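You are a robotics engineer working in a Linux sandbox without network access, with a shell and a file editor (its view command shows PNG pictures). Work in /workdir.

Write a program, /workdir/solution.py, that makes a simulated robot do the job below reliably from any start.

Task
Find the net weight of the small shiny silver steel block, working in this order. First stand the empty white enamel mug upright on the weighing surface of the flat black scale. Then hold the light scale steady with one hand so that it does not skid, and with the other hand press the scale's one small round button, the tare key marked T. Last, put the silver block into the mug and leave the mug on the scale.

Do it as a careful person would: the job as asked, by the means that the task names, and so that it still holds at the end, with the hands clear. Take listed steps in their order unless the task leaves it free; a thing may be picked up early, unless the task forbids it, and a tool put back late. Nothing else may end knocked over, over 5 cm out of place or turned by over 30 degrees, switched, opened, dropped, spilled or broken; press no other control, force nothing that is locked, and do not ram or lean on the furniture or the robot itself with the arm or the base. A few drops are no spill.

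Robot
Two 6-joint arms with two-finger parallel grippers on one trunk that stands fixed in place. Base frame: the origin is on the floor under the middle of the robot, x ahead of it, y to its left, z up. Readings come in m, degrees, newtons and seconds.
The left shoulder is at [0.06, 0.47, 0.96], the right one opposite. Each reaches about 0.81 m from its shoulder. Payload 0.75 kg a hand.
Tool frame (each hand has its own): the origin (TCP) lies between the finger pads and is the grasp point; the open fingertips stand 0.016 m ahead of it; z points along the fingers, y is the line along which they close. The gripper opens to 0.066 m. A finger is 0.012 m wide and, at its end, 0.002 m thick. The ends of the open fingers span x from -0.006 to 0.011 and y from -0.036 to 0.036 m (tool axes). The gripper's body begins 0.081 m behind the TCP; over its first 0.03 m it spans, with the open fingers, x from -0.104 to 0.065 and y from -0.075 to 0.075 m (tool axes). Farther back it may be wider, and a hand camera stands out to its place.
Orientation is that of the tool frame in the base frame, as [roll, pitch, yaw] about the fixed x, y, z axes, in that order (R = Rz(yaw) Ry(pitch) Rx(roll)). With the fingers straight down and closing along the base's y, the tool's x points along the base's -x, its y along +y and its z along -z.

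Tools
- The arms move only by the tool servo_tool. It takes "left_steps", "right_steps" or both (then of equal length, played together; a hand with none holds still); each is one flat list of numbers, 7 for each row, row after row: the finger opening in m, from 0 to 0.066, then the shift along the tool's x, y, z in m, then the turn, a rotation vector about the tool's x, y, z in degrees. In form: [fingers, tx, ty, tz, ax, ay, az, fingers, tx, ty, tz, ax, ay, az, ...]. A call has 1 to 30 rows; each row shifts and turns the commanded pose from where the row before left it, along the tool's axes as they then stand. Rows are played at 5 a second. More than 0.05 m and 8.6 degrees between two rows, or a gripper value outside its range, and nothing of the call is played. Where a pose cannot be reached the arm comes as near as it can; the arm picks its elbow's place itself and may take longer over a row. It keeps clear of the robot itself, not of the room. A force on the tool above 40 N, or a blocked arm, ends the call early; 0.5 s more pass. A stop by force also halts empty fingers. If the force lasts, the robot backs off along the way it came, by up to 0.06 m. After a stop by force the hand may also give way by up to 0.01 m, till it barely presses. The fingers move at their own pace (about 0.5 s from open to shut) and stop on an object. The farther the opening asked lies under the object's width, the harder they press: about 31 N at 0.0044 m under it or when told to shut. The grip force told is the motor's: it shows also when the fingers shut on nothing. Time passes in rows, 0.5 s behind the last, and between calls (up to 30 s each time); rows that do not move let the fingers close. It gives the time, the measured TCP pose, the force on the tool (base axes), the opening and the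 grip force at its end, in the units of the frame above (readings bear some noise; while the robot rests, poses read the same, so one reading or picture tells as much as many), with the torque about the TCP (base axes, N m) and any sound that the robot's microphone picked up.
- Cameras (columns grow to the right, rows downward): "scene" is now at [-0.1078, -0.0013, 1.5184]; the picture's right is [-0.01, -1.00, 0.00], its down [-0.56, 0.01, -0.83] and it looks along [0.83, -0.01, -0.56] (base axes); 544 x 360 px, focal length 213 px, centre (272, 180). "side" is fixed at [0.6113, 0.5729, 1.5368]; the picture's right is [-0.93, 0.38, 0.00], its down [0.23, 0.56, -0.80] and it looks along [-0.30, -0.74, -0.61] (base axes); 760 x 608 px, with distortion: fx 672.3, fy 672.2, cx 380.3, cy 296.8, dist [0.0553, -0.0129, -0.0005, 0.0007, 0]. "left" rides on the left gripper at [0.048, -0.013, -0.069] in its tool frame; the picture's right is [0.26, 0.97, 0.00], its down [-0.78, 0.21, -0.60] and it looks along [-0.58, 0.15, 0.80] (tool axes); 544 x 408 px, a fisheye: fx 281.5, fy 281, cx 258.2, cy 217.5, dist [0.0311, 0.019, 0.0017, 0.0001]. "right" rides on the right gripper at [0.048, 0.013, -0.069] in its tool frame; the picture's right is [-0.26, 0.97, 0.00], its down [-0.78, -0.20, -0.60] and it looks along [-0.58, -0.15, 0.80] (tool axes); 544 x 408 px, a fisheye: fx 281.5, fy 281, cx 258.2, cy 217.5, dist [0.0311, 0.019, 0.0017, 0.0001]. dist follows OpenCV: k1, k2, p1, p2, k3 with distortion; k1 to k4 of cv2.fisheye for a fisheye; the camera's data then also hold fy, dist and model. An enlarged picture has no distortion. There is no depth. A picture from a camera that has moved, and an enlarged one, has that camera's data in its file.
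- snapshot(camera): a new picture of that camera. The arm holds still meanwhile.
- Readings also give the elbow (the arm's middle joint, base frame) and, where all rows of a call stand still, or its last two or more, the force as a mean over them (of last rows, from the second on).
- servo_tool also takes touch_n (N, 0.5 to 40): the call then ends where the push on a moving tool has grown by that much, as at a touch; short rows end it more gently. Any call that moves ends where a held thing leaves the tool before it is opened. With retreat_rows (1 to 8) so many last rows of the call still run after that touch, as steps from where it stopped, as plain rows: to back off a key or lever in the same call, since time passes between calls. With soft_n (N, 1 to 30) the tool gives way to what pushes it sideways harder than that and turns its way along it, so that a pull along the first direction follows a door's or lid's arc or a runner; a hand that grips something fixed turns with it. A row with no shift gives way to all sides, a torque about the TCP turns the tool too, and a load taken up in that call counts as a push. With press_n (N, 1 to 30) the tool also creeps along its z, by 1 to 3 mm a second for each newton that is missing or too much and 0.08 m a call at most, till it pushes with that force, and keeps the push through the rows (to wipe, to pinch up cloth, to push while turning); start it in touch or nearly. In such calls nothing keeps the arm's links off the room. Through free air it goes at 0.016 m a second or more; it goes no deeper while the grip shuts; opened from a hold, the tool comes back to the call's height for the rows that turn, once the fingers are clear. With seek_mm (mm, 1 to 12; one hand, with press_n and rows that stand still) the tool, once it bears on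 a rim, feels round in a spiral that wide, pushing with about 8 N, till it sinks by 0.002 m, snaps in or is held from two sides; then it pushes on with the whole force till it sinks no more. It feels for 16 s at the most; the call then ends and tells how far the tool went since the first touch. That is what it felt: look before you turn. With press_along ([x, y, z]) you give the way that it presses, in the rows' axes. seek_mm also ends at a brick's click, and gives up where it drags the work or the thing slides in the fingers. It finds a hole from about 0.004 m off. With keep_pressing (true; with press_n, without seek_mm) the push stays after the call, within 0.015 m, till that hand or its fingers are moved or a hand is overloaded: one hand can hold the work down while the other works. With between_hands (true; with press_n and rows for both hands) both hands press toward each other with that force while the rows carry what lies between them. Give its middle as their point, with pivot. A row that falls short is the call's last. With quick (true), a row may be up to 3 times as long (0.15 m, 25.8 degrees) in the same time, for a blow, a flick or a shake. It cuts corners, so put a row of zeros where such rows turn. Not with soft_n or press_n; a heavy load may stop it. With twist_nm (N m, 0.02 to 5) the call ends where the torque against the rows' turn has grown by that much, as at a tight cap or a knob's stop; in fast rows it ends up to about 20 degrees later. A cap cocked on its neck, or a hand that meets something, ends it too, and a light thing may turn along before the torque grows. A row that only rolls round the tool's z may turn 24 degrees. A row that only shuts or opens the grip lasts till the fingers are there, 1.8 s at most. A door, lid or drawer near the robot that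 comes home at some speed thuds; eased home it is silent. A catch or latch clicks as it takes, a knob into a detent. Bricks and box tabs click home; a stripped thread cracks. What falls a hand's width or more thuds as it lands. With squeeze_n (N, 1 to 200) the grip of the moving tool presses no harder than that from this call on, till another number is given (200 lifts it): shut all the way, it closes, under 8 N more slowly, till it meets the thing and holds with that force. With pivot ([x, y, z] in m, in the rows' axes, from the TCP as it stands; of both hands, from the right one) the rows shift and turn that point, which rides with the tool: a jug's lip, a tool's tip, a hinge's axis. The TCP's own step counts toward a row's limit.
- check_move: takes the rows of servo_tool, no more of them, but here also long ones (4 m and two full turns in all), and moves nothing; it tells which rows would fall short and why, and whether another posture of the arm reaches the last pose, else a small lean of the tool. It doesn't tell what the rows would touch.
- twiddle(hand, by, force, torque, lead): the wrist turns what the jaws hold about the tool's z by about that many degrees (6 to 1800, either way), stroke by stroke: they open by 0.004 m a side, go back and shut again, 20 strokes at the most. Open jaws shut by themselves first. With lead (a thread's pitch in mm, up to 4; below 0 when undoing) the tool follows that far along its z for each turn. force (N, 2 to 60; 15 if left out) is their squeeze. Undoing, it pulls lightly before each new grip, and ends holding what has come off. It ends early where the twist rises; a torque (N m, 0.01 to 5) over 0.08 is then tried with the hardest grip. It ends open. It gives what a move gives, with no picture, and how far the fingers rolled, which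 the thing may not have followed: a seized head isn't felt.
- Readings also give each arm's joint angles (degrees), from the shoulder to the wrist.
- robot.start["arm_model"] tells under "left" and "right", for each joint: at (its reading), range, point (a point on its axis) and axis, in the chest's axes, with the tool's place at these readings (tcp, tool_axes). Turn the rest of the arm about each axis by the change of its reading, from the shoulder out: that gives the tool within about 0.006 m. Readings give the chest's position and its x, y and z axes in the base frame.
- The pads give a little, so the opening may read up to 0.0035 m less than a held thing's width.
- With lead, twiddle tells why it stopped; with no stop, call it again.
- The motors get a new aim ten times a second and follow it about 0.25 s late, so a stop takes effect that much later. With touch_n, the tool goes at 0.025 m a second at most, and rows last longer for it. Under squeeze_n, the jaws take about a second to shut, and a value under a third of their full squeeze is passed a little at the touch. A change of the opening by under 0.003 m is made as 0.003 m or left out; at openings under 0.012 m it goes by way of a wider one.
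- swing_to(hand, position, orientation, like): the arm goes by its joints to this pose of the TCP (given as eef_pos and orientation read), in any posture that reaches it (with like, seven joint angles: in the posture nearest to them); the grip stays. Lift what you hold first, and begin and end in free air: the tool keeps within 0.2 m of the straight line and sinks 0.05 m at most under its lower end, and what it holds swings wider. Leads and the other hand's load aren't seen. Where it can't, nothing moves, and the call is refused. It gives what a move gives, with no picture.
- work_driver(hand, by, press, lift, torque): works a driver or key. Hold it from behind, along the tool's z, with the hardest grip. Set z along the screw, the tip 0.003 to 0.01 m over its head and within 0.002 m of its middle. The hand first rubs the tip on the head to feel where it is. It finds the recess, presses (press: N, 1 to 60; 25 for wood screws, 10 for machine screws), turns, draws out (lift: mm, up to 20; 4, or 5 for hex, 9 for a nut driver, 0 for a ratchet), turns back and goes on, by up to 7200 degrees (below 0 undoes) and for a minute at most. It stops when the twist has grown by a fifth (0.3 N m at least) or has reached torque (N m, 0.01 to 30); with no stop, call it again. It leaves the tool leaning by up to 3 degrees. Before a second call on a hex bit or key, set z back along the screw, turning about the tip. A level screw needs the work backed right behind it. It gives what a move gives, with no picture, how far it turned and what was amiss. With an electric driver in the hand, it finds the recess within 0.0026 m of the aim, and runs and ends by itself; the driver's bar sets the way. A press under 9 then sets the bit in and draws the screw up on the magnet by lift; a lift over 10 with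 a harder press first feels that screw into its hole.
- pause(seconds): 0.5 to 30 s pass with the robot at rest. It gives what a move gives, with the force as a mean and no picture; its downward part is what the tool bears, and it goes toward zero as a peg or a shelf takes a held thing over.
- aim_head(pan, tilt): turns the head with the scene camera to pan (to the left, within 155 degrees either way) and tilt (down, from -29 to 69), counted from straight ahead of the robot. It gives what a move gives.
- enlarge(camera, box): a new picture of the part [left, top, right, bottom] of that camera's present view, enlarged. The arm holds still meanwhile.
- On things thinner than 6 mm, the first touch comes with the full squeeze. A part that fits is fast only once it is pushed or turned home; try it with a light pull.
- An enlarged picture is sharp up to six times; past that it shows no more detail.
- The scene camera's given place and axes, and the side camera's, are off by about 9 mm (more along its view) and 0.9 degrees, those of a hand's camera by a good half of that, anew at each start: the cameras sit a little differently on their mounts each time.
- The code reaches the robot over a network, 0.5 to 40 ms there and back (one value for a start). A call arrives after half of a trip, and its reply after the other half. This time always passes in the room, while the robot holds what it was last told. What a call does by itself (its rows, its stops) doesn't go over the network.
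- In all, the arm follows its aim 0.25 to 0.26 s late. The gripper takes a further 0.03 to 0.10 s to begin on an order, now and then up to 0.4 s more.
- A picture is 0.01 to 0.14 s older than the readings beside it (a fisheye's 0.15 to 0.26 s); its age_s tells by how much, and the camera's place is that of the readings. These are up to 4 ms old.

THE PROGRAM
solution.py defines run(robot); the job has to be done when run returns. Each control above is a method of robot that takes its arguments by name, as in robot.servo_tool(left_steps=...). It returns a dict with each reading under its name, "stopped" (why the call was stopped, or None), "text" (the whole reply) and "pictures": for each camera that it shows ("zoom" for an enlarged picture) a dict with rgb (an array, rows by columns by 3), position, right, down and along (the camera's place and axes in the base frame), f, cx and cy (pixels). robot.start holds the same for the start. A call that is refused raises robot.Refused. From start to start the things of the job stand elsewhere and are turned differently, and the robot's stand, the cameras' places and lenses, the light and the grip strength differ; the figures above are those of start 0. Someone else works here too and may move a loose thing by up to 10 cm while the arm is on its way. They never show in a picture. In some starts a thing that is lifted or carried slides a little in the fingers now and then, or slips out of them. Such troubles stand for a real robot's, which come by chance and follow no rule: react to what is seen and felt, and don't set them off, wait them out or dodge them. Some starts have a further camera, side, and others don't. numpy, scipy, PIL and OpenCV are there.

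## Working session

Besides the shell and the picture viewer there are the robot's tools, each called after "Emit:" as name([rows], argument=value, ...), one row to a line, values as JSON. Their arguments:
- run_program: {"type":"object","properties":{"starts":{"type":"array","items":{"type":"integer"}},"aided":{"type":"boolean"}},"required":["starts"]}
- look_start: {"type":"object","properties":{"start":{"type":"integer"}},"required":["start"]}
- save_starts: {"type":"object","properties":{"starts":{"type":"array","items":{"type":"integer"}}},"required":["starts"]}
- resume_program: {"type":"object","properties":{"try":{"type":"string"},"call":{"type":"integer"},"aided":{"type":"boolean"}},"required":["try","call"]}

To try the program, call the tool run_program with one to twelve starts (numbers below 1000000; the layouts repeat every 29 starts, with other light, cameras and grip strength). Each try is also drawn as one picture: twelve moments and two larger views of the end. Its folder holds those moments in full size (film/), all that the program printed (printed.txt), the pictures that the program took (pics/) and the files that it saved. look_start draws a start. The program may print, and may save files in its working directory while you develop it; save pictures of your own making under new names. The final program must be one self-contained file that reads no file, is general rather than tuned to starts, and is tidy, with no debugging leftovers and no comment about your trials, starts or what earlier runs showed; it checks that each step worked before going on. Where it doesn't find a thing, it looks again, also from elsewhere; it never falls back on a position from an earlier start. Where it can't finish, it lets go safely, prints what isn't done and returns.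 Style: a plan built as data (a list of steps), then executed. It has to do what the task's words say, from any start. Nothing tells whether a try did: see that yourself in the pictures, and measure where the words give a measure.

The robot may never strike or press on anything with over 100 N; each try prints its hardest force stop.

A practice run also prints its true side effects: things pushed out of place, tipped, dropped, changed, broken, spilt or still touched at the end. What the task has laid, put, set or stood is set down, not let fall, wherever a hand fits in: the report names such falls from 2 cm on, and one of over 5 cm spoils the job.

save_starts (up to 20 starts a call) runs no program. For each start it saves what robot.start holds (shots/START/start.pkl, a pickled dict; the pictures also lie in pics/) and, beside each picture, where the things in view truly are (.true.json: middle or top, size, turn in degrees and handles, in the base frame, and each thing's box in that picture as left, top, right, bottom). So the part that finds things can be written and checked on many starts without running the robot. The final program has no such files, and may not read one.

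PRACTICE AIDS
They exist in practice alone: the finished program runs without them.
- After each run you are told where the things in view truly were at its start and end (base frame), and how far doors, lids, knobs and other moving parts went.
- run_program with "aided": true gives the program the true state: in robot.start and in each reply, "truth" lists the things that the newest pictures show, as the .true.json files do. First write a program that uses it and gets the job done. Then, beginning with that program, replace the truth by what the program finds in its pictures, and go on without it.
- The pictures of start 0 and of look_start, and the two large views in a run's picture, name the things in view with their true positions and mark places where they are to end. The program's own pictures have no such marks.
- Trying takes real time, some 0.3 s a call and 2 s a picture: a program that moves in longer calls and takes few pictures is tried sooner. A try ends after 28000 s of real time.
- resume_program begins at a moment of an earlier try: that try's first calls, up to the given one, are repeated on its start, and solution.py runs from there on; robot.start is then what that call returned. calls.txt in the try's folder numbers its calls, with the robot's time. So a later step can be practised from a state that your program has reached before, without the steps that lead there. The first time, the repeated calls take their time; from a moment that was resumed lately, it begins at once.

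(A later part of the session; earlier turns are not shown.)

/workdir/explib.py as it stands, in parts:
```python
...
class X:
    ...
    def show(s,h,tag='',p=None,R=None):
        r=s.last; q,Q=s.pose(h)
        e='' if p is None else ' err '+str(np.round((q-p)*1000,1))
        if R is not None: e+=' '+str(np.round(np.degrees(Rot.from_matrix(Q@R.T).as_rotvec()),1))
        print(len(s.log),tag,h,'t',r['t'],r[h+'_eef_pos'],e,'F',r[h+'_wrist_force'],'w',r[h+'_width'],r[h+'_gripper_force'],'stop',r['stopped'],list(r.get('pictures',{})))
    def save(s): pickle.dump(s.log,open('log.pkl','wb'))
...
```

Emit:
run_program(starts=[2], aided=true)

```text
start 2: the program ran to its end; ended at 52 s after 40 calls; force stops 0; side effects: none; picture: runs/006_start2/film.png
truly, at the start (base frame, m): enamel mug middle [0.33, -0.127, 0.94], turned 172.0 degrees; parts scale pan top [0.535, 0.074, 0.918], turned 7.0 degrees; parts scale middle [0.537, 0.056, 0.909], turned 7.0 degrees; hydraulic shop press middle [-2.18, -0.57, 0.765], turned 90.0 degrees; parts scale tare button middle [0.603, -0.022, 0.919], slid to -0.0 (shut 0.0, open 0.002); steel spacer block middle [0.306, -0.042, 0.907], turned 83.0 degrees; finishing rag middle [0.533, 0.264, 0.902], its own corners [[0.613, 0.228, 0.901], [0.609, 0.228, 0.903], [0.46, 0.231, 0.901], [0.457, 0.234, 0.901]], 55% lying open; dial gauge plunger middle [0.55, -0.39, 1.054], slid to -0.0 (shut 0.0, open 0.03); powder coated bracket middle [0.34, 0.45, 0.917], turned 100.0 degrees
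truly, at the end (base frame, m): enamel mug middle [0.33, -0.127, 0.94], turned 172.0 degrees; parts scale pan top [0.535, 0.074, 0.918], turned 7.0 degrees; parts scale middle [0.537, 0.056, 0.909], turned 7.0 degrees; hydraulic shop press middle [-2.18, -0.57, 0.765], turned 90.0 degrees; parts scale tare button middle [0.603, -0.022, 0.919], slid to -0.0 (shut 0.0, open 0.002); steel spacer block middle [0.306, -0.042, 0.907], turned 83.0 degrees; powder coated bracket middle [0.34, 0.45, 0.917], turned 100.0 degrees; gummed carburetor middle [0.42, 0.55, 0.926], turned 105.0 degrees; dial gauge plunger middle [0.55, -0.39, 1.054], slid to -0.0 (shut 0.0, open 0.03); soldering iron lead middle [0.624, -0.244, 0.906]; dial gauge stand middle [0.563, -0.39, 0.995], turned -90.0 degrees; tinned lug on a board middle [0.4, -0.47, 0.911], turned -90.0 degrees; screwdriver drawer middle [0.476, -0.303, 0.765], slid to -0.0 (shut 0.0, open 0.328); paint shaker switch middle [0.654, 0.01, 0.929], turned to -0.0 degrees (shut 0.0, open 50.0); solder spool middle [0.5, -0.503, 0.914], turned -90.0 degrees; finishing rag middle [0.533, 0.264, 0.902], its own corners [[0.613, 0.228, 0.901], [0.609, 0.228, 0.903], [0.46, 0.231, 0.901], [0.457, 0.234, 0.901]], 55% lying open
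truly, parts that move: parts scale tare button slides from 0 (shut) to 2 (open) mm: -0 at the start, -0 to -0 on the way, -0 at the end; dial gauge plunger slides from 0 (shut) to 30 (open) mm: -0 at the start, -0 to -0 on the way, -0 at the end; paint shaker switch turns from 0 (shut) to 50 (open) degrees: -0 at the start, -0 to -0 on the way, -0 at the end; tape drawer slides from 0 (shut) to 328 (open) mm: 0 at the start, 0 to 0 on the way, 0 at the end; screwdriver drawer slides from 0 (shut) to 328 (open) mm: -0 at the start, -0 to -0 on the way, -0 at the end; paint shaker cradle turns from -40 (shut) to 40 (open) degrees: -40 at the start, -40 to -40 on the way, -40 at the end; ultrasonic cleaner switch turns from 0 (shut) to 50 (open) degrees: -0 at the start, -0 to -0 on the way, -0 at the end; soldering station dial turns from 0 (shut) to 200 (open) degrees: 0 at the start, 0 to 0 on the way, 0 at the end
-19.8, 0.5] w 0.0661 0.1 stop None []
14  left t 14.2 [0.2984, -0.0248, 1.0646]  err [-0.7  1.6 -5.4] F [-0.1, -0.8, -8.8] w 0.0661 0.1 stop None []
15  left t 16.5 [0.5193, 0.0772, 1.0931]  err [-1.5  2.6 23.1] [-2.2 -0.7  0.4] F [-22.3, 18.2, -14.3] w 0.0661 0.0 stop None []
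16 scale left t 18.2 [0.5241, 0.0764, 1.0464]  err [ 3.3  1.8 -2.6] [ 0.4 -0.   0.1] F [9.7, -8.0, 7.8] w 0.0661 0.0 stop None []
18 scale left t 20.1 [0.5097, 0.0739, 1.0045]  err [ 1.2 -0.7  5.5] [-0.6 -0.4 -0.2] F [-6.1, 6.6, 0.3] w 0.0661 0.0 stop None []
20  left t 21.3 [0.5083, 0.0745, 1.039]  err [ -1.4   0.6 -31. ] F [8.4, -6.3, 1.9] w 0.0661 0.0 stop None []
21  left t 23.4 [0.3439, -0.0896, 1.0928]  err [-2.3  1.4 -7.2] [ 1.  -0.3  0.4] F [-2.4, 5.9, -8.6] w 0.0661 0.0 stop None []
22 mug left t 24.3 [0.3431, -0.093, 1.1049]  err [-3.1 -2.   4.9] [-0.5 -0.8 -0.2] F [0.0, -1.9, -2.0] w 0.0661 0.1 stop None []
24 mug left t 26.5 [0.3346, -0.1123, 1.0565]  err [ 3.6  2.8 16.5] [-1.1 -0.7 -0.1] F [-10.2, 21.3, -6.5] w 0.0661 0.0 stop None []
26  left t 27.4 [0.3344, -0.1129, 1.0957]  err [-0.2 -0.6 -0.8] F [-10.2, 23.1, -9.7] w 0.0661 0.1 stop None []
27  left t 31.9 [0.2506, 0.4692, 1.1529]  err [ 0.6 -0.8 -7.1] [-1.4  1.1 -0.4] F [0.1, -1.2, -8.7] w 0.0661 0.1 stop None []
28  right t 32.7 [0.2503, -0.4719, 1.1583]  err [0.  0.  0.1] F [3.7, 0.2, 0.6] w 0.0661 0.0 stop None []
29  right t 36.2 [0.2824, -0.0623, 1.067]  err [-1.7 -4.5 -3. ] [-1.  -0.2 -0.2] F [-6.4, -14.9, -6.2] w 0.0661 0.1 stop None []
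30 block right t 39.3 [0.2849, -0.0513, 0.9633]  err [0.8 6.5 6.3] [ 0.8 -0.5  0.5] F [1.0, 2.4, 6.4] w 0.0661 0.1 stop None []
32  right t 40.6 [0.2862, -0.0506, 1.0479]  err [  1.3   0.7 -22.1] F [-1.1, -0.4, -7.9] w 0.0661 0.1 stop None []
33  right t 43.0 [0.5115, 0.0252, 1.0976]  err [-11.3  -5.4  27.6] [ 1.6 -0.7  0.2] F [-8.2, -5.5, -0.4] w 0.0661 0.0 stop None []
34 scale right t 45.8 [0.5223, 0.0317, 0.984]  err [ -0.5   1.1 -15. ] [-1.   1.3  0.2] F [12.0, 14.1, 4.5] w 0.0661 0.1 stop None []
36  right t 46.9 [0.521, 0.0297, 1.0495]  err [ -1.3  -2.  -20.5] F [-4.2, -3.8, -0.8] w 0.0661 0.0 stop None []
37  right t 49.4 [0.3317, -0.1373, 1.0658]  err [ 2.9  2.6 -4.2] [ 0.2 -0.4 -0.6] F [10.2, 11.6, 5.2] w 0.0661 0.1 stop None []
38 mug right t 50.7 [0.3268, -0.1413, 1.0395]  err [-2.  -1.4 -0.5] [-0.3  0.2  0.1] F [10.0, 12.9, 5.2] w 0.0661 0.0 stop None []
40  right t 51.6 [0.3256, -0.1432, 1.0737]  err [-1.2 -1.9 -5.8] F [-1.0, 0.1, -8.6] w 0.0661 0.0 stop None []
```

```bash
cd /workdir; sed -i "s/^        print(len(s.log),tag,h/        s.say(len(s.log),tag,h/" explib.py; sed -i "s/^    def save(s).*/    def say(s,*a): open('notes.txt','a').write(' '.join(str(v) for v in a)+'\\\\n')\n&/" explib.py; grep -n "def say" -A1 explib.py; cat explib.py e4.py > solution.py
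```

```text
44:    def say(s,*a): open('notes.txt','a').write(' '.join(str(v) for v in a)+'\n')
45-    def save(s): pickle.dump(s.log,open('log.pkl','wb'))
```

Emit:
run_program(starts=[100,101,102,103,104,105,106,107,108,109,110,111], aided=true)

```text
start 100: the program ran to its end; ended at 48 s after 38 calls; force stops 0; side effects: none; picture: runs/007_start100/film.png
truly, at the start (base frame, m): enamel mug middle [0.43, -0.133, 0.94], turned -178.0 degrees; parts scale pan top [0.359, 0.103, 0.918], turned 90.0 degrees; parts scale middle [0.377, 0.103, 0.909], turned 90.0 degrees; hydraulic shop press middle [-2.18, -0.57, 0.765], turned 90.0 degrees; parts scale tare button middle [0.463, 0.158, 0.919], slid to -0.0 (shut 0.0, open 0.002); steel spacer block middle [0.314, -0.052, 0.907], turned 19.0 degrees; finishing rag middle [0.533, 0.264, 0.902], its own corners [[0.613, 0.228, 0.901], [0.609, 0.228, 0.903], [0.46, 0.231, 0.901], [0.457, 0.234, 0.901]], 55% lying open; dial gauge plunger middle [0.55, -0.39, 1.054], slid to -0.0 (shut 0.0, open 0.03); powder coated bracket middle [0.34, 0.45, 0.917], turned 100.0 degrees
truly, at the end (base frame, m): enamel mug middle [0.43, -0.133, 0.94], turned -178.0 degrees; parts scale pan top [0.359, 0.103, 0.918], turned 90.0 degrees; parts scale middle [0.377, 0.103, 0.909], turned 90.0 degrees; hydraulic shop press middle [-2.18, -0.57, 0.765], turned 90.0 degrees; parts scale tare button middle [0.463, 0.158, 0.919], slid to -0.0 (shut 0.0, open 0.002); steel spacer block middle [0.314, -0.052, 0.907], turned 19.0 degrees; powder coated bracket middle [0.34, 0.45, 0.917], turned 100.0 degrees; dial gauge plunger middle [0.55, -0.39, 1.054], slid to -0.0 (shut 0.0, open 0.03); soldering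 iron lead middle [0.624, -0.244, 0.906]; gummed carburetor middle [0.42, 0.55, 0.926], turned 105.0 degrees; dial gauge stand middle [0.563, -0.39, 0.995], turned -90.0 degrees; paint shaker switch middle [0.654, 0.01, 0.929], turned to -0.0 degrees (shut 0.0, open 50.0); screwdriver drawer middle [0.476, -0.303, 0.765], slid to -0.0 (shut 0.0, open 0.328); tinned lug on a board middle [0.4, -0.47, 0.911], turned -90.0 degrees; solder spool middle [0.5, -0.503, 0.914], turned -90.0 degrees; soldering station dial middle [0.778, -0.25, 0.934], turned to 0.0 degrees (shut 0.0, open 200.0)
truly, parts that move: parts scale tare button slides from 0 (shut) to 2 (open) mm: -0 at the start, -0 to -0 on the way, -0 at the end; dial gauge plunger slides from 0 (shut) to 30 (open) mm: -0 at the start, -0 to -0 on the way, -0 at the end; paint shaker switch turns from 0 (shut) to 50 (open) degrees: -0 at the start, -0 to -0 on the way, -0 at the end; tape drawer slides from 0 (shut) to 328 (open) mm: 0 at the start, 0 to 0 on the way, 0 at the end; screwdriver drawer slides from 0 (shut) to 328 (open) mm: -0 at the start, -0 to -0 on the way, -0 at the end; paint shaker cradle turns from -40 (shut) to 40 (open) degrees: -40 at the start, -40 to -40 on the way, -40 at the end; ultrasonic cleaner switch turns from 0 (shut) to 50 (open) degrees: -0 at the start, -0 to -0 on the way, -0 at the end; soldering station dial turns from 0 (shut) to 200 (open) degrees: 0 at the start, 0 to 0 on the way, 0 at the end

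start 101: the program ran to its end; ended at 50 s after 38 calls; force stops 0; side effects: none; picture: runs/007_start101/film.png
truly, at the start (base frame, m): enamel mug middle [0.404, -0.164, 0.94], turned -127.0 degrees; parts scale pan top [0.531, 0.086, 0.918], turned 91.0 degrees; parts scale middle [0.549, 0.086, 0.909], turned 91.0 degrees; parts scale tare button middle [0.634, 0.142, 0.919], slid to -0.0 (shut 0.0, open 0.002); steel spacer block middle [0.365, 0.119, 0.907], turned -105.0 degrees; tinned lug on a board middle [0.45, -0.47, 0.911], turned -90.0 degrees; dial gauge plunger middle [0.6, -0.39, 1.054], slid to -0.0 (shut 0.0, open 0.03); wire splice with sleeve middle [0.45, -0.65, 0.907], turned 100.0 degrees; solder spool middle [0.55, -0.503, 0.914], turned -90.0 degrees; dial gauge stand middle [0.613, -0.39, 0.995], turned -90.0 degrees; powder coated bracket middle [0.39, 0.45, 0.917], turned 100.0 degrees; finishing rag middle [0.583, 0.264, 0.902], its own corners [[0.663, 0.228, 0.901], [0.659, 0.228, 0.903], [0.51, 0.231, 0.901], [0.507, 0.234, 0.901]], 55% lying open
truly, at the end (base frame, m): enamel mug middle [0.404, -0.164, 0.94], turned -127.0 degrees; parts scale pan top [0.531, 0.086, 0.918], turned 91.0 degrees; parts scale middle [0.549, 0.086, 0.909], turned 91.0 degrees; parts scale tare button middle [0.634, 0.142, 0.919], slid to -0.0 (shut 0.0, open 0.002); steel spacer block middle [0.365, 0.119, 0.907], turned -105.0 degrees; powder coated bracket middle [0.39, 0.45, 0.917], turned 100.0 degrees; dial gauge plunger middle [0.6, -0.39, 1.054], slid to -0.0 (shut 0.0, open 0.03); gummed carburetor middle [0.47, 0.55, 0.926], turned 105.0 degrees; soldering iron lead middle [0.674, -0.244, 0.906]; dial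 gauge stand middle [0.613, -0.39, 0.995], turned -90.0 degrees; tinned lug on a board middle [0.45, -0.47, 0.911], turned -90.0 degrees; screwdriver drawer middle [0.526, -0.303, 0.765], slid to -0.0 (shut 0.0, open 0.328); solder spool middle [0.55, -0.503, 0.914], turned -90.0 degrees; paint shaker switch middle [0.704, 0.01, 0.929], turned to -0.0 degrees (shut 0.0, open 50.0)
truly, parts that move: parts scale tare button slides from 0 (shut) to 2 (open) mm: -0 at the start, -0 to -0 on the way, -0 at the end; dial gauge plunger slides from 0 (shut) to 30 (open) mm: -0 at the start, -0 to -0 on the way, -0 at the end; tape drawer slides from 0 (shut) to 328 (open) mm: 0 at the start, 0 to 0 on the way, 0 at the end; paint shaker switch turns from 0 (shut) to 50 (open) degrees: -0 at the start, -0 to -0 on the way, -0 at the end; ultrasonic cleaner switch turns from 0 (shut) to 50 (open) degrees: -0 at the start, -0 to -0 on the way, -0 at the end; paint shaker cradle turns from -40 (shut) to 40 (open) degrees: -40 at the start, -40 to -40 on the way, -40 at the end; screwdriver drawer slides from 0 (shut) to 328 (open) mm: -0 at the start, -0 to -0 on the way, -0 at the end; soldering station dial turns from 0 (shut) to 200 (open) degrees: 0 at the start, 0 to 0 on the way, 0 at the end

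start 102: the program ran to its end; ended at 36 s after 30 calls; force stops 0; side effects: none; picture: runs/007_start102/film.png
truly, at the start (base frame, m): enamel mug middle [0.51, -0.097, 0.94], turned 64.0 degrees; parts scale pan top [0.531, 0.194, 0.918], turned -56.0 degrees; parts scale middle [0.516, 0.184, 0.909], turned -56.0 degrees; hydraulic shop press middle [-2.08, -0.47, 0.765], turned 90.0 degrees; parts scale tare button middle [0.476, 0.09, 0.919], slid to -0.0 (shut 0.0, open 0.002); steel spacer block middle [0.474, 0.013, 0.907], turned 140.0 degrees; wire splice with sleeve middle [0.5, -0.55, 0.907], turned 100.0 degrees; tinned lug on a board middle [0.5, -0.37, 0.911], turned -90.0 degrees; solder spool middle [0.6, -0.403, 0.914], turned -90.0 degrees; dial gauge plunger middle [0.65, -0.29, 1.054], slid to -0.0 (shut 0.0, open 0.03); tapper spindle middle [0.56, -0.81, 1.06], slid to 0.0 (shut 0.0, open 0.012)
truly, at the end (base frame, m): enamel mug middle [0.51, -0.097, 0.94], turned 64.0 degrees; parts scale pan top [0.531, 0.194, 0.918], turned -56.0 degrees; parts scale middle [0.516, 0.184, 0.909], turned -56.0 degrees; hydraulic shop press middle [-2.08, -0.47, 0.765], turned 90.0 degrees; parts scale tare button middle [0.476, 0.09, 0.919], slid to -0.0 (shut 0.0, open 0.002); steel spacer block middle [0.474, 0.013, 0.907], turned 140.0 degrees; dial gauge plunger middle [0.65, -0.29, 1.054], slid to -0.0 (shut 0.0, open 0.03); dial gauge stand middle [0.663, -0.29, 0.995], turned -90.0 degrees; tinned lug on a board middle [0.5, -0.37, 0.911], turned -90.0 degrees; soldering iron lead middle [0.724, -0.144, 0.906]; solder spool middle [0.6, -0.403, 0.914], turned -90.0 degrees; powder coated bracket middle [0.44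, 0.55, 0.917], turned 100.0 degrees; screwdriver drawer middle [0.576, -0.203, 0.765], slid to 0.0 (shut 0.0, open 0.328); gummed carburetor middle [0.52, 0.65, 0.926], turned 105.0 degrees; paint shaker switch middle [0.754, 0.11, 0.929], turned to -0.0 degrees (shut 0.0, open 50.0); soldering station dial middle [0.878, -0.15, 0.934], turned to 0.0 degrees (shut 0.0, open 200.0)
truly, parts that move: parts scale tare button slides from 0 (shut) to 2 (open) mm: -0 at the start, -0 to -0 on the way, -0 at the end; dial gauge plunger slides from 0 (shut) to 30 (open) mm: -0 at the start, -0 to -0 on the way, -0 at the end; tapper spindle slides from 0 (shut) to 12 (open) mm: 0 at the start, 0 to 0 on the way, 0 at the end; paint shaker switch turns from 0 (shut) to 50 (open) degrees: -0 at the start, -0 to -0 on the way, -0 at the end; screwdriver drawer slides from 0 (shut) to 328 (open) mm: 0 at the start, 0 to 0 on the way, 0 at the end; tape drawer slides from 0 (shut) to 328 (open) mm: 0 at the start, 0 to 0 on the way, 0 at the end; paint shaker cradle turns from -40 (shut) to 40 (open) degrees: -40 at the start, -40 to -40 on the way, -40 at the end; ultrasonic cleaner switch turns from 0 (shut) to 50 (open) degrees: -0 at the start, -0 to -0 on the way, -0 at the end

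start 103: the program ran to its end; ended at 44 s after 36 calls; force stops 0; side effects: none; picture: runs/007_start103/film.png
truly, at the start (base frame, m): enamel mug middle [0.413, -0.131, 0.94], turned -88.0 degrees; parts scale pan top [0.554, 0.087, 0.918], turned -162.0 degrees; parts scale middle [0.548, 0.104, 0.909], turned -162.0 degrees; parts scale tare button middle [0.469, 0.169, 0.919], slid to -0.0 (shut 0.0, open 0.002); steel spacer block middle [0.368, 0.073, 0.907], turned -171.0 degrees; dial gauge plunger middle [0.6, -0.34, 1.054], slid to -0.0 (shut 0.0, open 0.03)
truly, at the end (base frame, m): enamel mug middle [0.413, -0.131, 0.94], turned -88.0 degrees; parts scale pan top [0.554, 0.087, 0.918], turned -162.0 degrees; parts scale middle [0.548, 0.104, 0.909], turned -162.0 degrees; parts scale tare button middle [0.469, 0.169, 0.919], slid to -0.0 (shut 0.0, open 0.002); steel spacer block middle [0.368, 0.073, 0.907], turned -171.0 degrees; powder coated bracket middle [0.39, 0.5, 0.917], turned 100.0 degrees; dial gauge plunger middle [0.6, -0.34, 1.054], slid to -0.0 (shut 0.0, open 0.03); soldering iron lead middle [0.674, -0.194, 0.906]; gummed carburetor middle [0.47, 0.6, 0.926], turned 105.0 degrees; dial gauge stand middle [0.613, -0.34, 0.995], turned -90.0 degrees; tinned lug on a board middle [0.45, -0.42, 0.911], turned -90.0 degrees; screwdriver drawer middle [0.526, -0.252, 0.765], slid to -0.0 (shut 0.0, open 0.328); solder spool middle [0.55, -0.452, 0.914], turned -90.0 degrees; paint shaker switch middle [0.704, 0.06, 0.929], turned to -0.0 degrees (shut 0.0, open 50.0); finishing rag middle [0.583, 0.314, 0.902], its own corners [[0.663, 0.279, 0.901], [0.659, 0.279, 0.903], [0.51, 0.281, 0.901], [0.507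, 0.284, 0.901]], 55% lying open
truly, parts that move: parts scale tare button slides from 0 (shut) to 2 (open) mm: -0 at the start, -0 to -0 on the way, -0 at the end; dial gauge plunger slides from 0 (shut) to 30 (open) mm: -0 at the start, -0 to -0 on the way, -0 at the end; tape drawer slides from 0 (shut) to 328 (open) mm: 0 at the start, 0 to 0 on the way, 0 at the end; paint shaker switch turns from 0 (shut) to 50 (open) degrees: -0 at the start, -0 to -0 on the way, -0 at the end; screwdriver drawer slides from 0 (shut) to 328 (open) mm: -0 at the start, -0 to -0 on the way, -0 at the end; paint shaker cradle turns from -40 (shut) to 40 (open) degrees: -40 at the start, -40 to -40 on the way, -40 at the end; ultrasonic cleaner switch turns from 0 (shut) to 50 (open) degrees: -0 at the start, -0 to -0 on the way, -0 at the end

start 104: the program ran to its end; ended at 43 s after 34 calls; force stops 1, the hardest at 40 N; side effects: none; picture: runs/007_start104/film.png
truly, at the start (base frame, m): enamel mug middle [0.411, -0.184, 0.94], turned -75.0 degrees; parts scale pan top [0.515, 0.079, 0.918], turned 99.0 degrees; parts scale middle [0.533, 0.082, 0.909], turned 99.0 degrees; hydraulic shop press middle [-2.13, -0.57, 0.765], turned 90.0 degrees; parts scale tare button middle [0.609, 0.15, 0.919], slid to -0.0 (shut 0.0, open 0.002); steel spacer block middle [0.388, -0.066, 0.907], turned 157.0 degrees; powder coated bracket middle [0.39, 0.45, 0.917], turned 100.0 degrees; finishing rag middle [0.583, 0.264, 0.902], its own corners [[0.663, 0.228, 0.901], [0.659, 0.228, 0.903], [0.51, 0.231, 0.901], [0.507, 0.234, 0.901]], 55% lying open; dial gauge plunger middle [0.6, -0.39, 1.054], slid to -0.0 (shut 0.0, open 0.03)
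truly, at the end (base frame, m): enamel mug middle [0.412, -0.183, 0.94], turned -75.0 degrees; parts scale pan top [0.515, 0.079, 0.918], turned 99.0 degrees; parts scale middle [0.533, 0.082, 0.909], turned 99.0 degrees; hydraulic shop press middle [-2.13, -0.57, 0.765], turned 90.0 degrees; parts scale tare button middle [0.609, 0.15, 0.919], slid to -0.0 (shut 0.0, open 0.002); steel spacer block middle [0.388, -0.066, 0.907], turned 157.0 degrees; dial gauge plunger middle [0.6, -0.39, 1.054], slid to -0.0 (shut 0.0, open 0.03); powder coated bracket middle [0.39, 0.45, 0.917], turned 100.0 degrees; tinned lug on a board middle [0.45, -0.47, 0.911], turned -90.0 degrees; dial gauge stand middle [0.613, -0.39, 0.995], turned -90.0 degrees; soldering iron lead middle [0.674, -0.244, 0.906]; gummed carburetor middle [0.47, 0.55, 0.926], turned 105.0 degrees; solder spool middle [0.55, -0.503, 0.914], turned -90.0 degrees; screwdriver drawer middle [0.526, -0.303, 0.765], slid to -0.0 (shut 0.0, open 0.328); paint shaker switch middle [0.704, 0.01, 0.929], turned to -0.0 degrees (shut 0.0, open 50.0)
truly, parts that move: parts scale tare button slides from 0 (shut) to 2 (open) mm: -0 at the start, -0 to -0 on the way, -0 at the end; dial gauge plunger slides from 0 (shut) to 30 (open) mm: -0 at the start, -0 to -0 on the way, -0 at the end; paint shaker switch turns from 0 (shut) to 50 (open) degrees: -0 at the start, -0 to -0 on the way, -0 at the end; tape drawer slides from 0 (shut) to 328 (open) mm: 0 at the start, 0 to 0 on the way, 0 at the end; screwdriver drawer slides from 0 (shut) to 328 (open) mm: -0 at the start, -0 to -0 on the way, -0 at the end; paint shaker cradle turns from -40 (shut) to 40 (open) degrees: -40 at the start, -40 to -40 on the way, -40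 at the end; ultrasonic cleaner switch turns from 0 (shut) to 50 (open) degrees: -0 at the start, -0 to -0 on the way, -0 at the end; soldering station dial turns from 0 (shut) to 200 (open) degrees: 0 at the start, 0 to 0 on the way, 0 at the end

start 105: the program ran to its end; ended at 44 s after 34 calls; force stops 0; side effects: none; picture: runs/007_start105/film.png
truly, at the start (base frame, m): enamel mug middle [0.441, -0.182, 0.94], turned -120.0 degrees; parts scale pan top [0.539, 0.027, 0.918], turned 155.0 degrees; parts scale middle [0.547, 0.043, 0.909], turned 155.0 degrees; parts scale tare button middle [0.534, 0.144, 0.919], slid to -0.0 (shut 0.0, open 0.002); steel spacer block middle [0.373, 0.083, 0.907], turned -39.0 degrees; dial gauge plunger middle [0.6, -0.34, 1.054], slid to -0.0 (shut 0.0, open 0.03); tinned lug on a board middle [0.45, -0.42, 0.911], turned -90.0 degrees
truly, at the end (base frame, m): enamel mug middle [0.441, -0.182, 0.94], turned -120.0 degrees; parts scale pan top [0.539, 0.027, 0.918], turned 155.0 degrees; parts scale middle [0.547, 0.043, 0.909], turned 155.0 degrees; parts scale tare button middle [0.534, 0.144, 0.919], slid to -0.0 (shut 0.0, open 0.002); steel spacer block middle [0.423, 0.09, 0.907], turned -40.0 degrees; dial gauge plunger middle [0.6, -0.34, 1.054], slid to -0.0 (shut 0.0, open 0.03); dial gauge stand middle [0.613, -0.34, 0.995], turned -90.0 degrees; tinned lug on a board middle [0.45, -0.42, 0.911], turned -90.0 degrees; powder coated bracket middle [0.39, 0.5, 0.917], turned 100.0 degrees; soldering iron lead middle [0.674, -0.194, 0.906]; solder spool middle [0.55, -0.453, 0.914], turned -90.0 degrees; screwdriver drawer middle [0.526, -0.253, 0.765], slid to -0.0 (shut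 0.0, open 0.328); gummed carburetor middle [0.47, 0.6, 0.926], turned 105.0 degrees; paint shaker switch middle [0.704, 0.06, 0.929], turned to -0.0 degrees (shut 0.0, open 50.0); soldering station dial middle [0.828, -0.2, 0.934], turned to 0.0 degrees (shut 0.0, open 200.0); soldering iron middle [0.853, -0.295, 0.941], turned 0.0 degrees
truly, parts that move: parts scale tare button slides from 0 (shut) to 2 (open) mm: -0 at the start, -0 to -0 on the way, -0 at the end; dial gauge plunger slides from 0 (shut) to 30 (open) mm: -0 at the start, -0 to -0 on the way, -0 at the end; tape drawer slides from 0 (shut) to 328 (open) mm: 0 at the start, 0 to 0 on the way, 0 at the end; paint shaker switch turns from 0 (shut) to 50 (open) degrees: -0 at the start, -0 to -0 on the way, -0 at the end; screwdriver drawer slides from 0 (shut) to 328 (open) mm: -0 at the start, -0 to -0 on the way, -0 at the end; paint shaker cradle turns from -40 (shut) to 40 (open) degrees: -40 at the start, -40 to -40 on the way, -40 at the end; ultrasonic cleaner switch turns from 0 (shut) to 50 (open) degrees: -0 at the start, -0 to -0 on the way, -0 at the end; soldering station dial turns from 0 (shut) to 200 (open) degrees: 0 at the start, 0 to 0 on the way, 0 at the end

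start 106: the program ran to its end; ended at 43 s after 36 calls; force stops 1, the hardest at 40 N; side effects: none; picture: runs/007_start106/film.png
truly, at the start (base frame, m): enamel mug middle [0.372, -0.02, 0.94], turned 142.0 degrees; parts scale pan top [0.524, 0.17, 0.918], turned 176.0 degrees; parts scale middle [0.525, 0.188, 0.909], turned 176.0 degrees; hydraulic shop press middle [-2.18, -0.47, 0.765], turned 90.0 degrees; parts scale tare button middle [0.476, 0.278, 0.919], slid to -0.0 (shut 0.0, open 0.002); steel spacer block middle [0.382, 0.159, 0.907], turned -145.0 degrees; wire splice with sleeve middle [0.4, -0.55, 0.907], turned 100.0 degrees; tinned lug on a board middle [0.4, -0.37, 0.911], turned -90.0 degrees; dial gauge plunger middle [0.55, -0.29, 1.054], slid to -0.0 (shut 0.0, open 0.03); solder spool middle [0.5, -0.403, 0.914], turned -90.0 degrees; tapper spindle middle [0.46, -0.81, 1.06], slid to 0.0 (shut 0.0, open 0.012); dial gauge stand middle [0.563, -0.29, 0.995], turned -90.0 degrees; finishing rag middle [0.533, 0.364, 0.902], its own corners [[0.613, 0.328, 0.901], [0.609, 0.328, 0.903], [0.46, 0.331, 0.901], [0.457, 0.334, 0.901]], 55% lying open; tapper crank middle [0.46, -0.869, 1.151], turned to 0.0 degrees (shut 0.0, open 4320.0); powder coated bracket middle [0.34, 0.55, 0.917], turned 100.0 degrees; paint shaker switch middle [0.654, 0.11, 0.929], turned to -0.0 degrees (shut 0.0, open 50.0)
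truly, at the end (base frame, m): enamel mug middle [0.372, -0.02, 0.94], turned 142.0 degrees; parts scale pan top [0.524, 0.17, 0.918], turned 176.0 degrees; parts scale middle [0.525, 0.188, 0.909], turned 176.0 degrees; hydraulic shop press middle [-2.18, -0.47, 0.765], turned 90.0 degrees; parts scale tare button middle [0.476, 0.278, 0.919], slid to -0.0 (shut 0.0, open 0.002); steel spacer block middle [0.382, 0.159, 0.907], turned -145.0 degrees; powder coated bracket middle [0.34, 0.55, 0.917], turned 100.0 degrees; dial gauge plunger middle [0.55, -0.29, 1.054], slid to -0.0 (shut 0.0, open 0.03); gummed carburetor middle [0.42, 0.65, 0.926], turned 105.0 degrees; soldering iron lead middle [0.624, -0.144, 0.906]; dial gauge stand middle [0.563, -0.29, 0.995], turned -90.0 degrees; tinned lug on a board middle [0.4, -0.37, 0.911], turned -90.0 degrees; screwdriver drawer middle [0.476, -0.203, 0.765], slid to -0.0 (shut 0.0, open 0.328); paint shaker switch middle [0.654, 0.11, 0.929], turned to -0.0 degrees (shut 0.0, open 50.0); solder spool middle [0.5, -0.403, 0.914], turned -90.0 degrees; finishing rag middle [0.533, 0.364, 0.902], its own corners [[0.613, 0.328, 0.901], [0.609, 0.328, 0.903], [0.46, 0.331, 0.901], [0.457, 0.334, 0.901]], 55% lying open
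truly, parts that move: parts scale tare button slides from 0 (shut) to 2 (open) mm: -0 at the start, -0 to -0 on the way, -0 at the end; dial gauge plunger slides from 0 (shut) to 30 (open) mm: -0 at the start, -0 to -0 on the way, -0 at the end; tapper spindle slides from 0 (shut) to 12 (open) mm: 0 at the start, 0 to 0 on the way, 0 at the end; tapper crank turns from 0 (shut) to 4320 (open) degrees: 0 at the start, 0 to 0 on the way, 0 at the end; paint shaker switch turns from 0 (shut) to 50 (open) degrees: -0 at the start, -0 to -0 on the way, -0 at the end; tape drawer slides from 0 (shut) to 328 (open) mm: 0 at the start, 0 to 0 on the way, 0 at the end; ultrasonic cleaner switch turns from 0 (shut) to 50 (open) degrees: -0 at the start, -0 to -0 on the way, -0 at the end; paint shaker cradle turns from -40 (shut) to 40 (open) degrees: -40 at the start, -40 to -40 on the way, -40 at the end

start 107: the program ran to its end; ended at 42 s after 36 calls; force stops 0; side effects: none; picture: runs/007_start107/film.png
truly, at the start (base frame, m): enamel mug middle [0.348, -0.019, 0.94], turned -170.0 degrees; parts scale pan top [0.503, 0.217, 0.918], turned 11.0 degrees; parts scale middle [0.506, 0.199, 0.909], turned 11.0 degrees; parts scale tare button middle [0.577, 0.125, 0.919], slid to -0.0 (shut 0.0, open 0.002); steel spacer block middle [0.344, 0.098, 0.907], turned 107.0 degrees; wire splice with sleeve middle [0.4, -0.55, 0.907], turned 100.0 degrees; tinned lug on a board middle [0.4, -0.37, 0.911], turned -90.0 degrees; dial gauge plunger middle [0.55, -0.29, 1.054], slid to -0.0 (shut 0.0, open 0.03); solder spool middle [0.5, -0.403, 0.914], turned -90.0 degrees; dial gauge stand middle [0.563, -0.29, 0.995], turned -90.0 degrees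; tapper spindle middle [0.46, -0.81, 1.06], slid to 0.0 (shut 0.0, open 0.012); finishing rag middle [0.533, 0.364, 0.902], its own corners [[0.613, 0.328, 0.901], [0.609, 0.328, 0.903], [0.46, 0.331, 0.901], [0.457, 0.334, 0.901]], 55% lying open; powder coated bracket middle [0.34, 0.55, 0.917], turned 100.0 degrees; tapper crank middle [0.46, -0.869, 1.151], turned to 0.0 degrees (shut 0.0, open 4320.0); paint shaker switch middle [0.654, 0.11, 0.929], turned to -0.0 degrees (shut 0.0, open 50.0)
truly, at the end (base frame, m): enamel mug middle [0.348, -0.019, 0.94], turned -170.0 degrees; parts scale pan top [0.503, 0.217, 0.918], turned 11.0 degrees; parts scale middle [0.506, 0.199, 0.909], turned 11.0 degrees; parts scale tare button middle [0.577, 0.125, 0.919], slid to -0.0 (shut 0.0, open 0.002); steel spacer block middle [0.344, 0.098, 0.907], turned 107.0 degrees; powder coated bracket middle [0.34, 0.55, 0.917], turned 100.0 degrees; dial gauge plunger middle [0.55, -0.29, 1.054], slid to -0.0 (shut 0.0, open 0.03); gummed carburetor middle [0.42, 0.65, 0.926], turned 105.0 degrees; soldering iron lead middle [0.624, -0.144, 0.906]; dial gauge stand middle [0.563, -0.29, 0.995], turned -90.0 degrees; tinned lug on a board middle [0.4, -0.37, 0.911], turned -90.0 degrees; paint shaker switch middle [0.654, 0.11, 0.929], turned to -0.0 degrees (shut 0.0, open 50.0); screwdriver drawer middle [0.476, -0.203, 0.765], slid to -0.0 (shut 0.0, open 0.328); finishing rag middle [0.533, 0.364, 0.902], its own corners [[0.613, 0.328, 0.901], [0.609, 0.328, 0.903], [0.46, 0.331, 0.901], [0.457, 0.334, 0.901]], 55% lying open; solder spool middle [0.5, -0.403, 0.914], turned -90.0 degrees
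truly, parts that move: parts scale tare button slides from 0 (shut) to 2 (open) mm: -0 at the start, -0 to -0 on the way, -0 at the end; dial gauge plunger slides from 0 (shut) to 30 (open) mm: -0 at the start, -0 to -0 on the way, -0 at the end; tapper spindle slides from 0 (shut) to 12 (open) mm: 0 at the start, 0 to 0 on the way, 0 at the end; tapper crank turns from 0 (shut) to 4320 (open) degrees: 0 at the start, 0 to 0 on the way, 0 at the end; paint shaker switch turns from 0 (shut) to 50 (open) degrees: -0 at the start, -0 to -0 on the way, -0 at the end; tape drawer slides from 0 (shut) to 328 (open) mm: 0 at the start, 0 to 0 on the way, 0 at the end; screwdriver drawer slides from 0 (shut) to 328 (open) mm: -0 at the start, -0 to -0 on the way, -0 at the end; paint shaker cradle turns from -40 (shut) to 40 (open) degrees: -40 at the start, -40 to -40 on the way, -40 at the end

start 108: the program ran to its end; ended at 45 s after 36 calls; force stops 0; side effects: none; picture: runs/007_start108/film.png
truly, at the start (base frame, m): enamel mug middle [0.345, -0.133, 0.94], turned 134.0 degrees; parts scale pan top [0.498, 0.136, 0.918], turned 73.0 degrees; parts scale middle [0.515, 0.131, 0.909], turned 73.0 degrees; hydraulic shop press middle [-2.18, -0.52, 0.765], turned 90.0 degrees; parts scale tare button middle [0.613, 0.158, 0.919], slid to -0.0 (shut 0.0, open 0.002); steel spacer block middle [0.32, 0.136, 0.907], turned -60.0 degrees; tinned lug on a board middle [0.4, -0.42, 0.911], turned -90.0 degrees; wire splice with sleeve middle [0.4, -0.6, 0.907], turned 100.0 degrees; dial gauge plunger middle [0.55, -0.34, 1.054], slid to -0.0 (shut 0.0, open 0.03); solder spool middle [0.5, -0.453, 0.914], turned -90.0 degrees; dial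 gauge stand middle [0.563, -0.34, 0.995], turned -90.0 degrees; finishing rag middle [0.533, 0.314, 0.902], its own corners [[0.613, 0.278, 0.901], [0.609, 0.278, 0.903], [0.46, 0.281, 0.901], [0.457, 0.284, 0.901]], 55% lying open; powder coated bracket middle [0.34, 0.5, 0.917], turned 100.0 degrees; tapper spindle middle [0.46, -0.86, 1.06], slid to 0.0 (shut 0.0, open 0.012); paint shaker switch middle [0.654, 0.06, 0.929], turned to -0.0 degrees (shut 0.0, open 50.0); tape drawer middle [0.476, 0.252, 0.765], slid to 0.0 (shut 0.0, open 0.328)
truly, at the end (base frame, m): enamel mug middle [0.345, -0.133, 0.94], turned 134.0 degrees; parts scale pan top [0.498, 0.136, 0.918], turned 73.0 degrees; parts scale middle [0.515, 0.131, 0.909], turned 73.0 degrees; hydraulic shop press middle [-2.18, -0.52, 0.765], turned 90.0 degrees; parts scale tare button middle [0.613, 0.158, 0.919], slid to -0.0 (shut 0.0, open 0.002); steel spacer block middle [0.353, 0.063, 0.907], turned -61.0 degrees; powder coated bracket middle [0.34, 0.5, 0.917], turned 100.0 degrees; dial gauge plunger middle [0.55, -0.34, 1.054], slid to -0.0 (shut 0.0, open 0.03); tinned lug on a board middle [0.4, -0.42, 0.911], turned -90.0 degrees; dial gauge stand middle [0.563, -0.34, 0.995], turned -90.0 degrees; gummed carburetor middle [0.42, 0.6, 0.926], turned 105.0 degrees; soldering iron lead middle [0.624, -0.194, 0.906]; solder spool middle [0.5, -0.453, 0.914], turned -90.0 degrees; screwdriver drawer middle [0.476, -0.253, 0.765], slid to -0.0 (shut 0.0, open 0.328); paint shaker switch middle [0.654, 0.06, 0.929], turned to -0.0 degrees (shut 0.0, open 50.0); finishing rag middle [0.533, 0.314, 0.902], its own corners [[0.613, 0.278, 0.901], [0.609, 0.278, 0.903], [0.46, 0.281, 0.901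], [0.457, 0.284, 0.901]], 55% lying open
truly, parts that move: parts scale tare button slides from 0 (shut) to 2 (open) mm: -0 at the start, -0 to -0 on the way, -0 at the end; dial gauge plunger slides from 0 (shut) to 30 (open) mm: -0 at the start, -0 to -0 on the way, -0 at the end; tapper spindle slides from 0 (shut) to 12 (open) mm: 0 at the start, 0 to 0 on the way, 0 at the end; paint shaker switch turns from 0 (shut) to 50 (open) degrees: -0 at the start, -0 to -0 on the way, -0 at the end; tape drawer slides from 0 (shut) to 328 (open) mm: 0 at the start, 0 to 0 on the way, 0 at the end; ultrasonic cleaner switch turns from 0 (shut) to 50 (open) degrees: -0 at the start, -0 to -0 on the way, -0 at the end; paint shaker cradle turns from -40 (shut) to 40 (open) degrees: -40 at the start, -40 to -40 on the way, -40 at the end; screwdriver drawer slides from 0 (shut) to 328 (open) mm: -0 at the start, -0 to -0 on the way, -0 at the end

start 109: the program ran to its end; ended at 49 s after 38 calls; force stops 0; side effects: none; picture: runs/007_start109/film.png
truly, at the start (base frame, m): enamel mug middle [0.396, -0.15, 0.94], turned -138.0 degrees; parts scale pan top [0.43, 0.121, 0.918], turned -88.0 degrees; parts scale middle [0.412, 0.12, 0.909], turned -88.0 degrees; hydraulic shop press middle [-2.18, -0.57, 0.765], turned 90.0 degrees; parts scale tare button middle [0.328, 0.062, 0.919], slid to -0.0 (shut 0.0, open 0.002); steel spacer block middle [0.335, -0.014, 0.907], turned 53.0 degrees; finishing rag middle [0.533, 0.264, 0.902], its own corners [[0.613, 0.228, 0.901], [0.609, 0.228, 0.903], [0.46, 0.231, 0.901], [0.457, 0.234, 0.901]], 55% lying open; dial gauge plunger middle [0.55, -0.39, 1.054], slid to -0.0 (shut 0.0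, open 0.03); powder coated bracket middle [0.34, 0.45, 0.917], turned 100.0 degrees
truly, at the end (base frame, m): enamel mug middle [0.396, -0.15, 0.94], turned -138.0 degrees; parts scale pan top [0.43, 0.121, 0.918], turned -88.0 degrees; parts scale middle [0.412, 0.12, 0.909], turned -88.0 degrees; hydraulic shop press middle [-2.18, -0.57, 0.765], turned 90.0 degrees; parts scale tare button middle [0.328, 0.062, 0.919], slid to -0.0 (shut 0.0, open 0.002); steel spacer block middle [0.335, -0.014, 0.907], turned 53.0 degrees; powder coated bracket middle [0.34, 0.45, 0.917], turned 100.0 degrees; dial gauge plunger middle [0.55, -0.39, 1.054], slid to -0.0 (shut 0.0, open 0.03); gummed carburetor middle [0.42, 0.55, 0.926], turned 105.0 degrees; soldering iron lead middle [0.624, -0.244, 0.906]; dial gauge stand middle [0.563, -0.39, 0.995], turned -90.0 degrees; tinned lug on a board middle [0.4, -0.47, 0.911], turned -90.0 degrees; screwdriver drawer middle [0.476, -0.303, 0.765], slid to -0.0 (shut 0.0, open 0.328); paint shaker switch middle [0.654, 0.01, 0.929], turned to -0.0 degrees (shut 0.0, open 50.0); solder spool middle [0.5, -0.503, 0.914], turned -90.0 degrees; finishing rag middle [0.533, 0.264, 0.902], its own corners [[0.613, 0.228, 0.901], [0.609, 0.228, 0.903], [0.46, 0.231, 0.901], [0.457, 0.234, 0.901]], 55% lying open
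truly, parts that move: parts scale tare button slides from 0 (shut) to 2 (open) mm: -0 at the start, -0 to -0 on the way, -0 at the end; dial gauge plunger slides from 0 (shut) to 30 (open) mm: -0 at the start, -0 to -0 on the way, -0 at the end; paint shaker switch turns from 0 (shut) to 50 (open) degrees: -0 at the start, -0 to -0 on the way, -0 at the end; tape drawer slides from 0 (shut) to 328 (open) mm: 0 at the start, 0 to 0 on the way, 0 at the end; screwdriver drawer slides from 0 (shut) to 328 (open) mm: -0 at the start, -0 to -0 on the way, -0 at the end; ultrasonic cleaner switch turns from 0 (shut) to 50 (open) degrees: -0 at the start, -0 to -0 on the way, -0 at the end; soldering station dial turns from 0 (shut) to 200 (open) degrees: 0 at the start, 0 to 0 on the way, 0 at the end; paint shaker cradle turns from -40 (shut) to 40 (open) degrees: -40 at the start, -40 to -40 on the way, -40 at the end

start 110: the program ran to its end; ended at 45 s after 34 calls; force stops 0; side effects: none; picture: runs/007_start110/film.png
truly, at the start (base frame, m): enamel mug middle [0.4, -0.243, 0.94], turned -142.0 degrees; parts scale pan top [0.531, 0.067, 0.918], turned -96.0 degrees; parts scale middle [0.513, 0.069, 0.909], turned -96.0 degrees; parts scale tare button middle [0.422, 0.022, 0.919], slid to -0.0 (shut 0.0, open 0.002); steel spacer block middle [0.303, -0.13, 0.907], turned -23.0 degrees; gummed carburetor middle [0.42, 0.5, 0.926], turned 105.0 degrees; powder coated bracket middle [0.34, 0.4, 0.917], turned 100.0 degrees; dial gauge plunger middle [0.55, -0.44, 1.054], slid to -0.0 (shut 0.0, open 0.03); rusty coat hook middle [0.4, 0.75, 0.919], turned 110.0 degrees; soldering iron lead middle [0.624, -0.294, 0.906]; finishing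 rag middle [0.533, 0.214, 0.902], its own corners [[0.613, 0.178, 0.901], [0.609, 0.178, 0.903], [0.46, 0.181, 0.901], [0.457, 0.184, 0.901]], 55% lying open; tinned lug on a board middle [0.4, -0.52, 0.911], turned -90.0 degrees; dial gauge stand middle [0.563, -0.44, 0.995], turned -90.0 degrees
truly, at the end (base frame, m): enamel mug middle [0.4, -0.243, 0.94], turned -142.0 degrees; parts scale pan top [0.531, 0.067, 0.918], turned -96.0 degrees; parts scale middle [0.513, 0.069, 0.909], turned -96.0 degrees; parts scale tare button middle [0.422, 0.022, 0.919], slid to -0.0 (shut 0.0, open 0.002); steel spacer block middle [0.312, -0.05, 0.907], turned -23.0 degrees; dial gauge plunger middle [0.55, -0.44, 1.054], slid to -0.0 (shut 0.0, open 0.03); powder coated bracket middle [0.34, 0.4, 0.917], turned 100.0 degrees; gummed carburetor middle [0.42, 0.5, 0.926], turned 105.0 degrees; dial gauge stand middle [0.563, -0.44, 0.995], turned -90.0 degrees; soldering iron lead middle [0.624, -0.294, 0.906]; tinned lug on a board middle [0.4, -0.52, 0.911], turned -90.0 degrees; solder spool middle [0.5, -0.553, 0.914], turned -90.0 degrees; screwdriver drawer middle [0.476, -0.353, 0.765], slid to -0.0 (shut 0.0, open 0.328); paint shaker switch middle [0.654, -0.04, 0.929], turned to -0.0 degrees (shut 0.0, open 50.0); rusty coat hook middle [0.4, 0.75, 0.919], turned 110.0 degrees; soldering station dial middle [0.778, -0.3, 0.934], turned to 0.0 degrees (shut 0.0, open 200.0)
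truly, parts that move: parts scale tare button slides from 0 (shut) to 2 (open) mm: -0 at the start, -0 to -0 on the way, -0 at the end; dial gauge plunger slides from 0 (shut) to 30 (open) mm: -0 at the start, -0 to -0 on the way, -0 at the end; paint shaker switch turns from 0 (shut) to 50 (open) degrees: -0 at the start, -0 to -0 on the way, -0 at the end; tape drawer slides from 0 (shut) to 328 (open) mm: 0 at the start, 0 to 0 on the way, 0 at the end; screwdriver drawer slides from 0 (shut) to 328 (open) mm: -0 at the start, -0 to -0 on the way, -0 at the end; paint shaker cradle turns from -40 (shut) to 40 (open) degrees: -40 at the start, -40 to -40 on the way, -40 at the end; ultrasonic cleaner switch turns from 0 (shut) to 50 (open) degrees: -0 at the start, -0 to -0 on the way, -0 at the end; ultrasonic cleaner lid turns from 0 (shut) to 105 (open) degrees: -0 at the start, -0 to -0 on the way, -0 at the end

start 111: the program ran to its end; ended at 39 s after 30 calls; force stops 0; side effects: none; picture: runs/007_start111/film.png
truly, at the start (base frame, m): enamel mug middle [0.506, -0.137, 0.94], turned -115.0 degrees; parts scale pan top [0.616, 0.098, 0.918], turned -113.0 degrees; parts scale middle [0.6, 0.105, 0.909], turned -113.0 degrees; hydraulic shop press middle [-2.08, -0.471, 0.765], turned 90.0 degrees; parts scale tare button middle [0.499, 0.089, 0.919], slid to -0.0 (shut 0.0, open 0.002); steel spacer block middle [0.396, 0.096, 0.907], turned 175.0 degrees; tinned lug on a board middle [0.5, -0.37, 0.911], turned -90.0 degrees; dial gauge plunger middle [0.65, -0.29, 1.054], slid to -0.0 (shut 0.0, open 0.03)
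truly, at the end (base frame, m): enamel mug middle [0.506, -0.137, 0.94], turned -115.0 degrees; parts scale pan top [0.616, 0.098, 0.918], turned -113.0 degrees; parts scale middle [0.6, 0.105, 0.909], turned -113.0 degrees; hydraulic shop press middle [-2.08, -0.471, 0.765], turned 90.0 degrees; parts scale tare button middle [0.499, 0.089, 0.919], slid to -0.0 (shut 0.0, open 0.002); steel spacer block middle [0.396, 0.096, 0.907], turned 175.0 degrees; dial gauge plunger middle [0.65, -0.29, 1.054], slid to -0.0 (shut 0.0, open 0.03); dial gauge stand middle [0.663, -0.29, 0.995], turned -90.0 degrees; soldering iron lead middle [0.724, -0.144, 0.906]; tinned lug on a board middle [0.5, -0.37, 0.911], turned -90.0 degrees; solder spool middle [0.6, -0.402, 0.914], turned -90.0 degrees; powder coated bracket middle [0.44, 0.55, 0.917], turned 100.0 degrees; screwdriver drawer middle [0.576, -0.202, 0.765], slid to -0.0 (shut 0.0, open 0.328); paint shaker switch middle [0.754, 0.11, 0.929], turned to -0.0 degrees (shut 0.0, open 50.0); gummed carburetor middle [0.52, 0.65, 0.926], turned 105.0 degrees; soldering station dial middle [0.878, -0.15, 0.934], turned to 0.0 degrees (shut 0.0, open 200.0)
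truly, parts that move: parts scale tare button slides from 0 (shut) to 2 (open) mm: -0 at the start, -0 to -0 on the way, -0 at the end; dial gauge plunger slides from 0 (shut) to 30 (open) mm: -0 at the start, -0 to -0 on the way, -0 at the end; paint shaker switch turns from 0 (shut) to 50 (open) degrees: -0 at the start, -0 to -0 on the way, -0 at the end; tape drawer slides from 0 (shut) to 328 (open) mm: 0 at the start, 0 to 0 on the way, 0 at the end; screwdriver drawer slides from 0 (shut) to 328 (open) mm: -0 at the start, -0 to -0 on the way, -0 at the end; paint shaker cradle turns from -40 (shut) to 40 (open) degrees: -40 at the start, -40 to -40 on the way, -40 at the end; soldering station dial turns from 0 (shut) to 200 (open) degrees: 0 at the start, 0 to 0 on the way, 0 at the end; ultrasonic cleaner switch turns from 0 (shut) to 50 (open) degrees: -0 at the start, -0 to -0 on the way, -0 at the end
```

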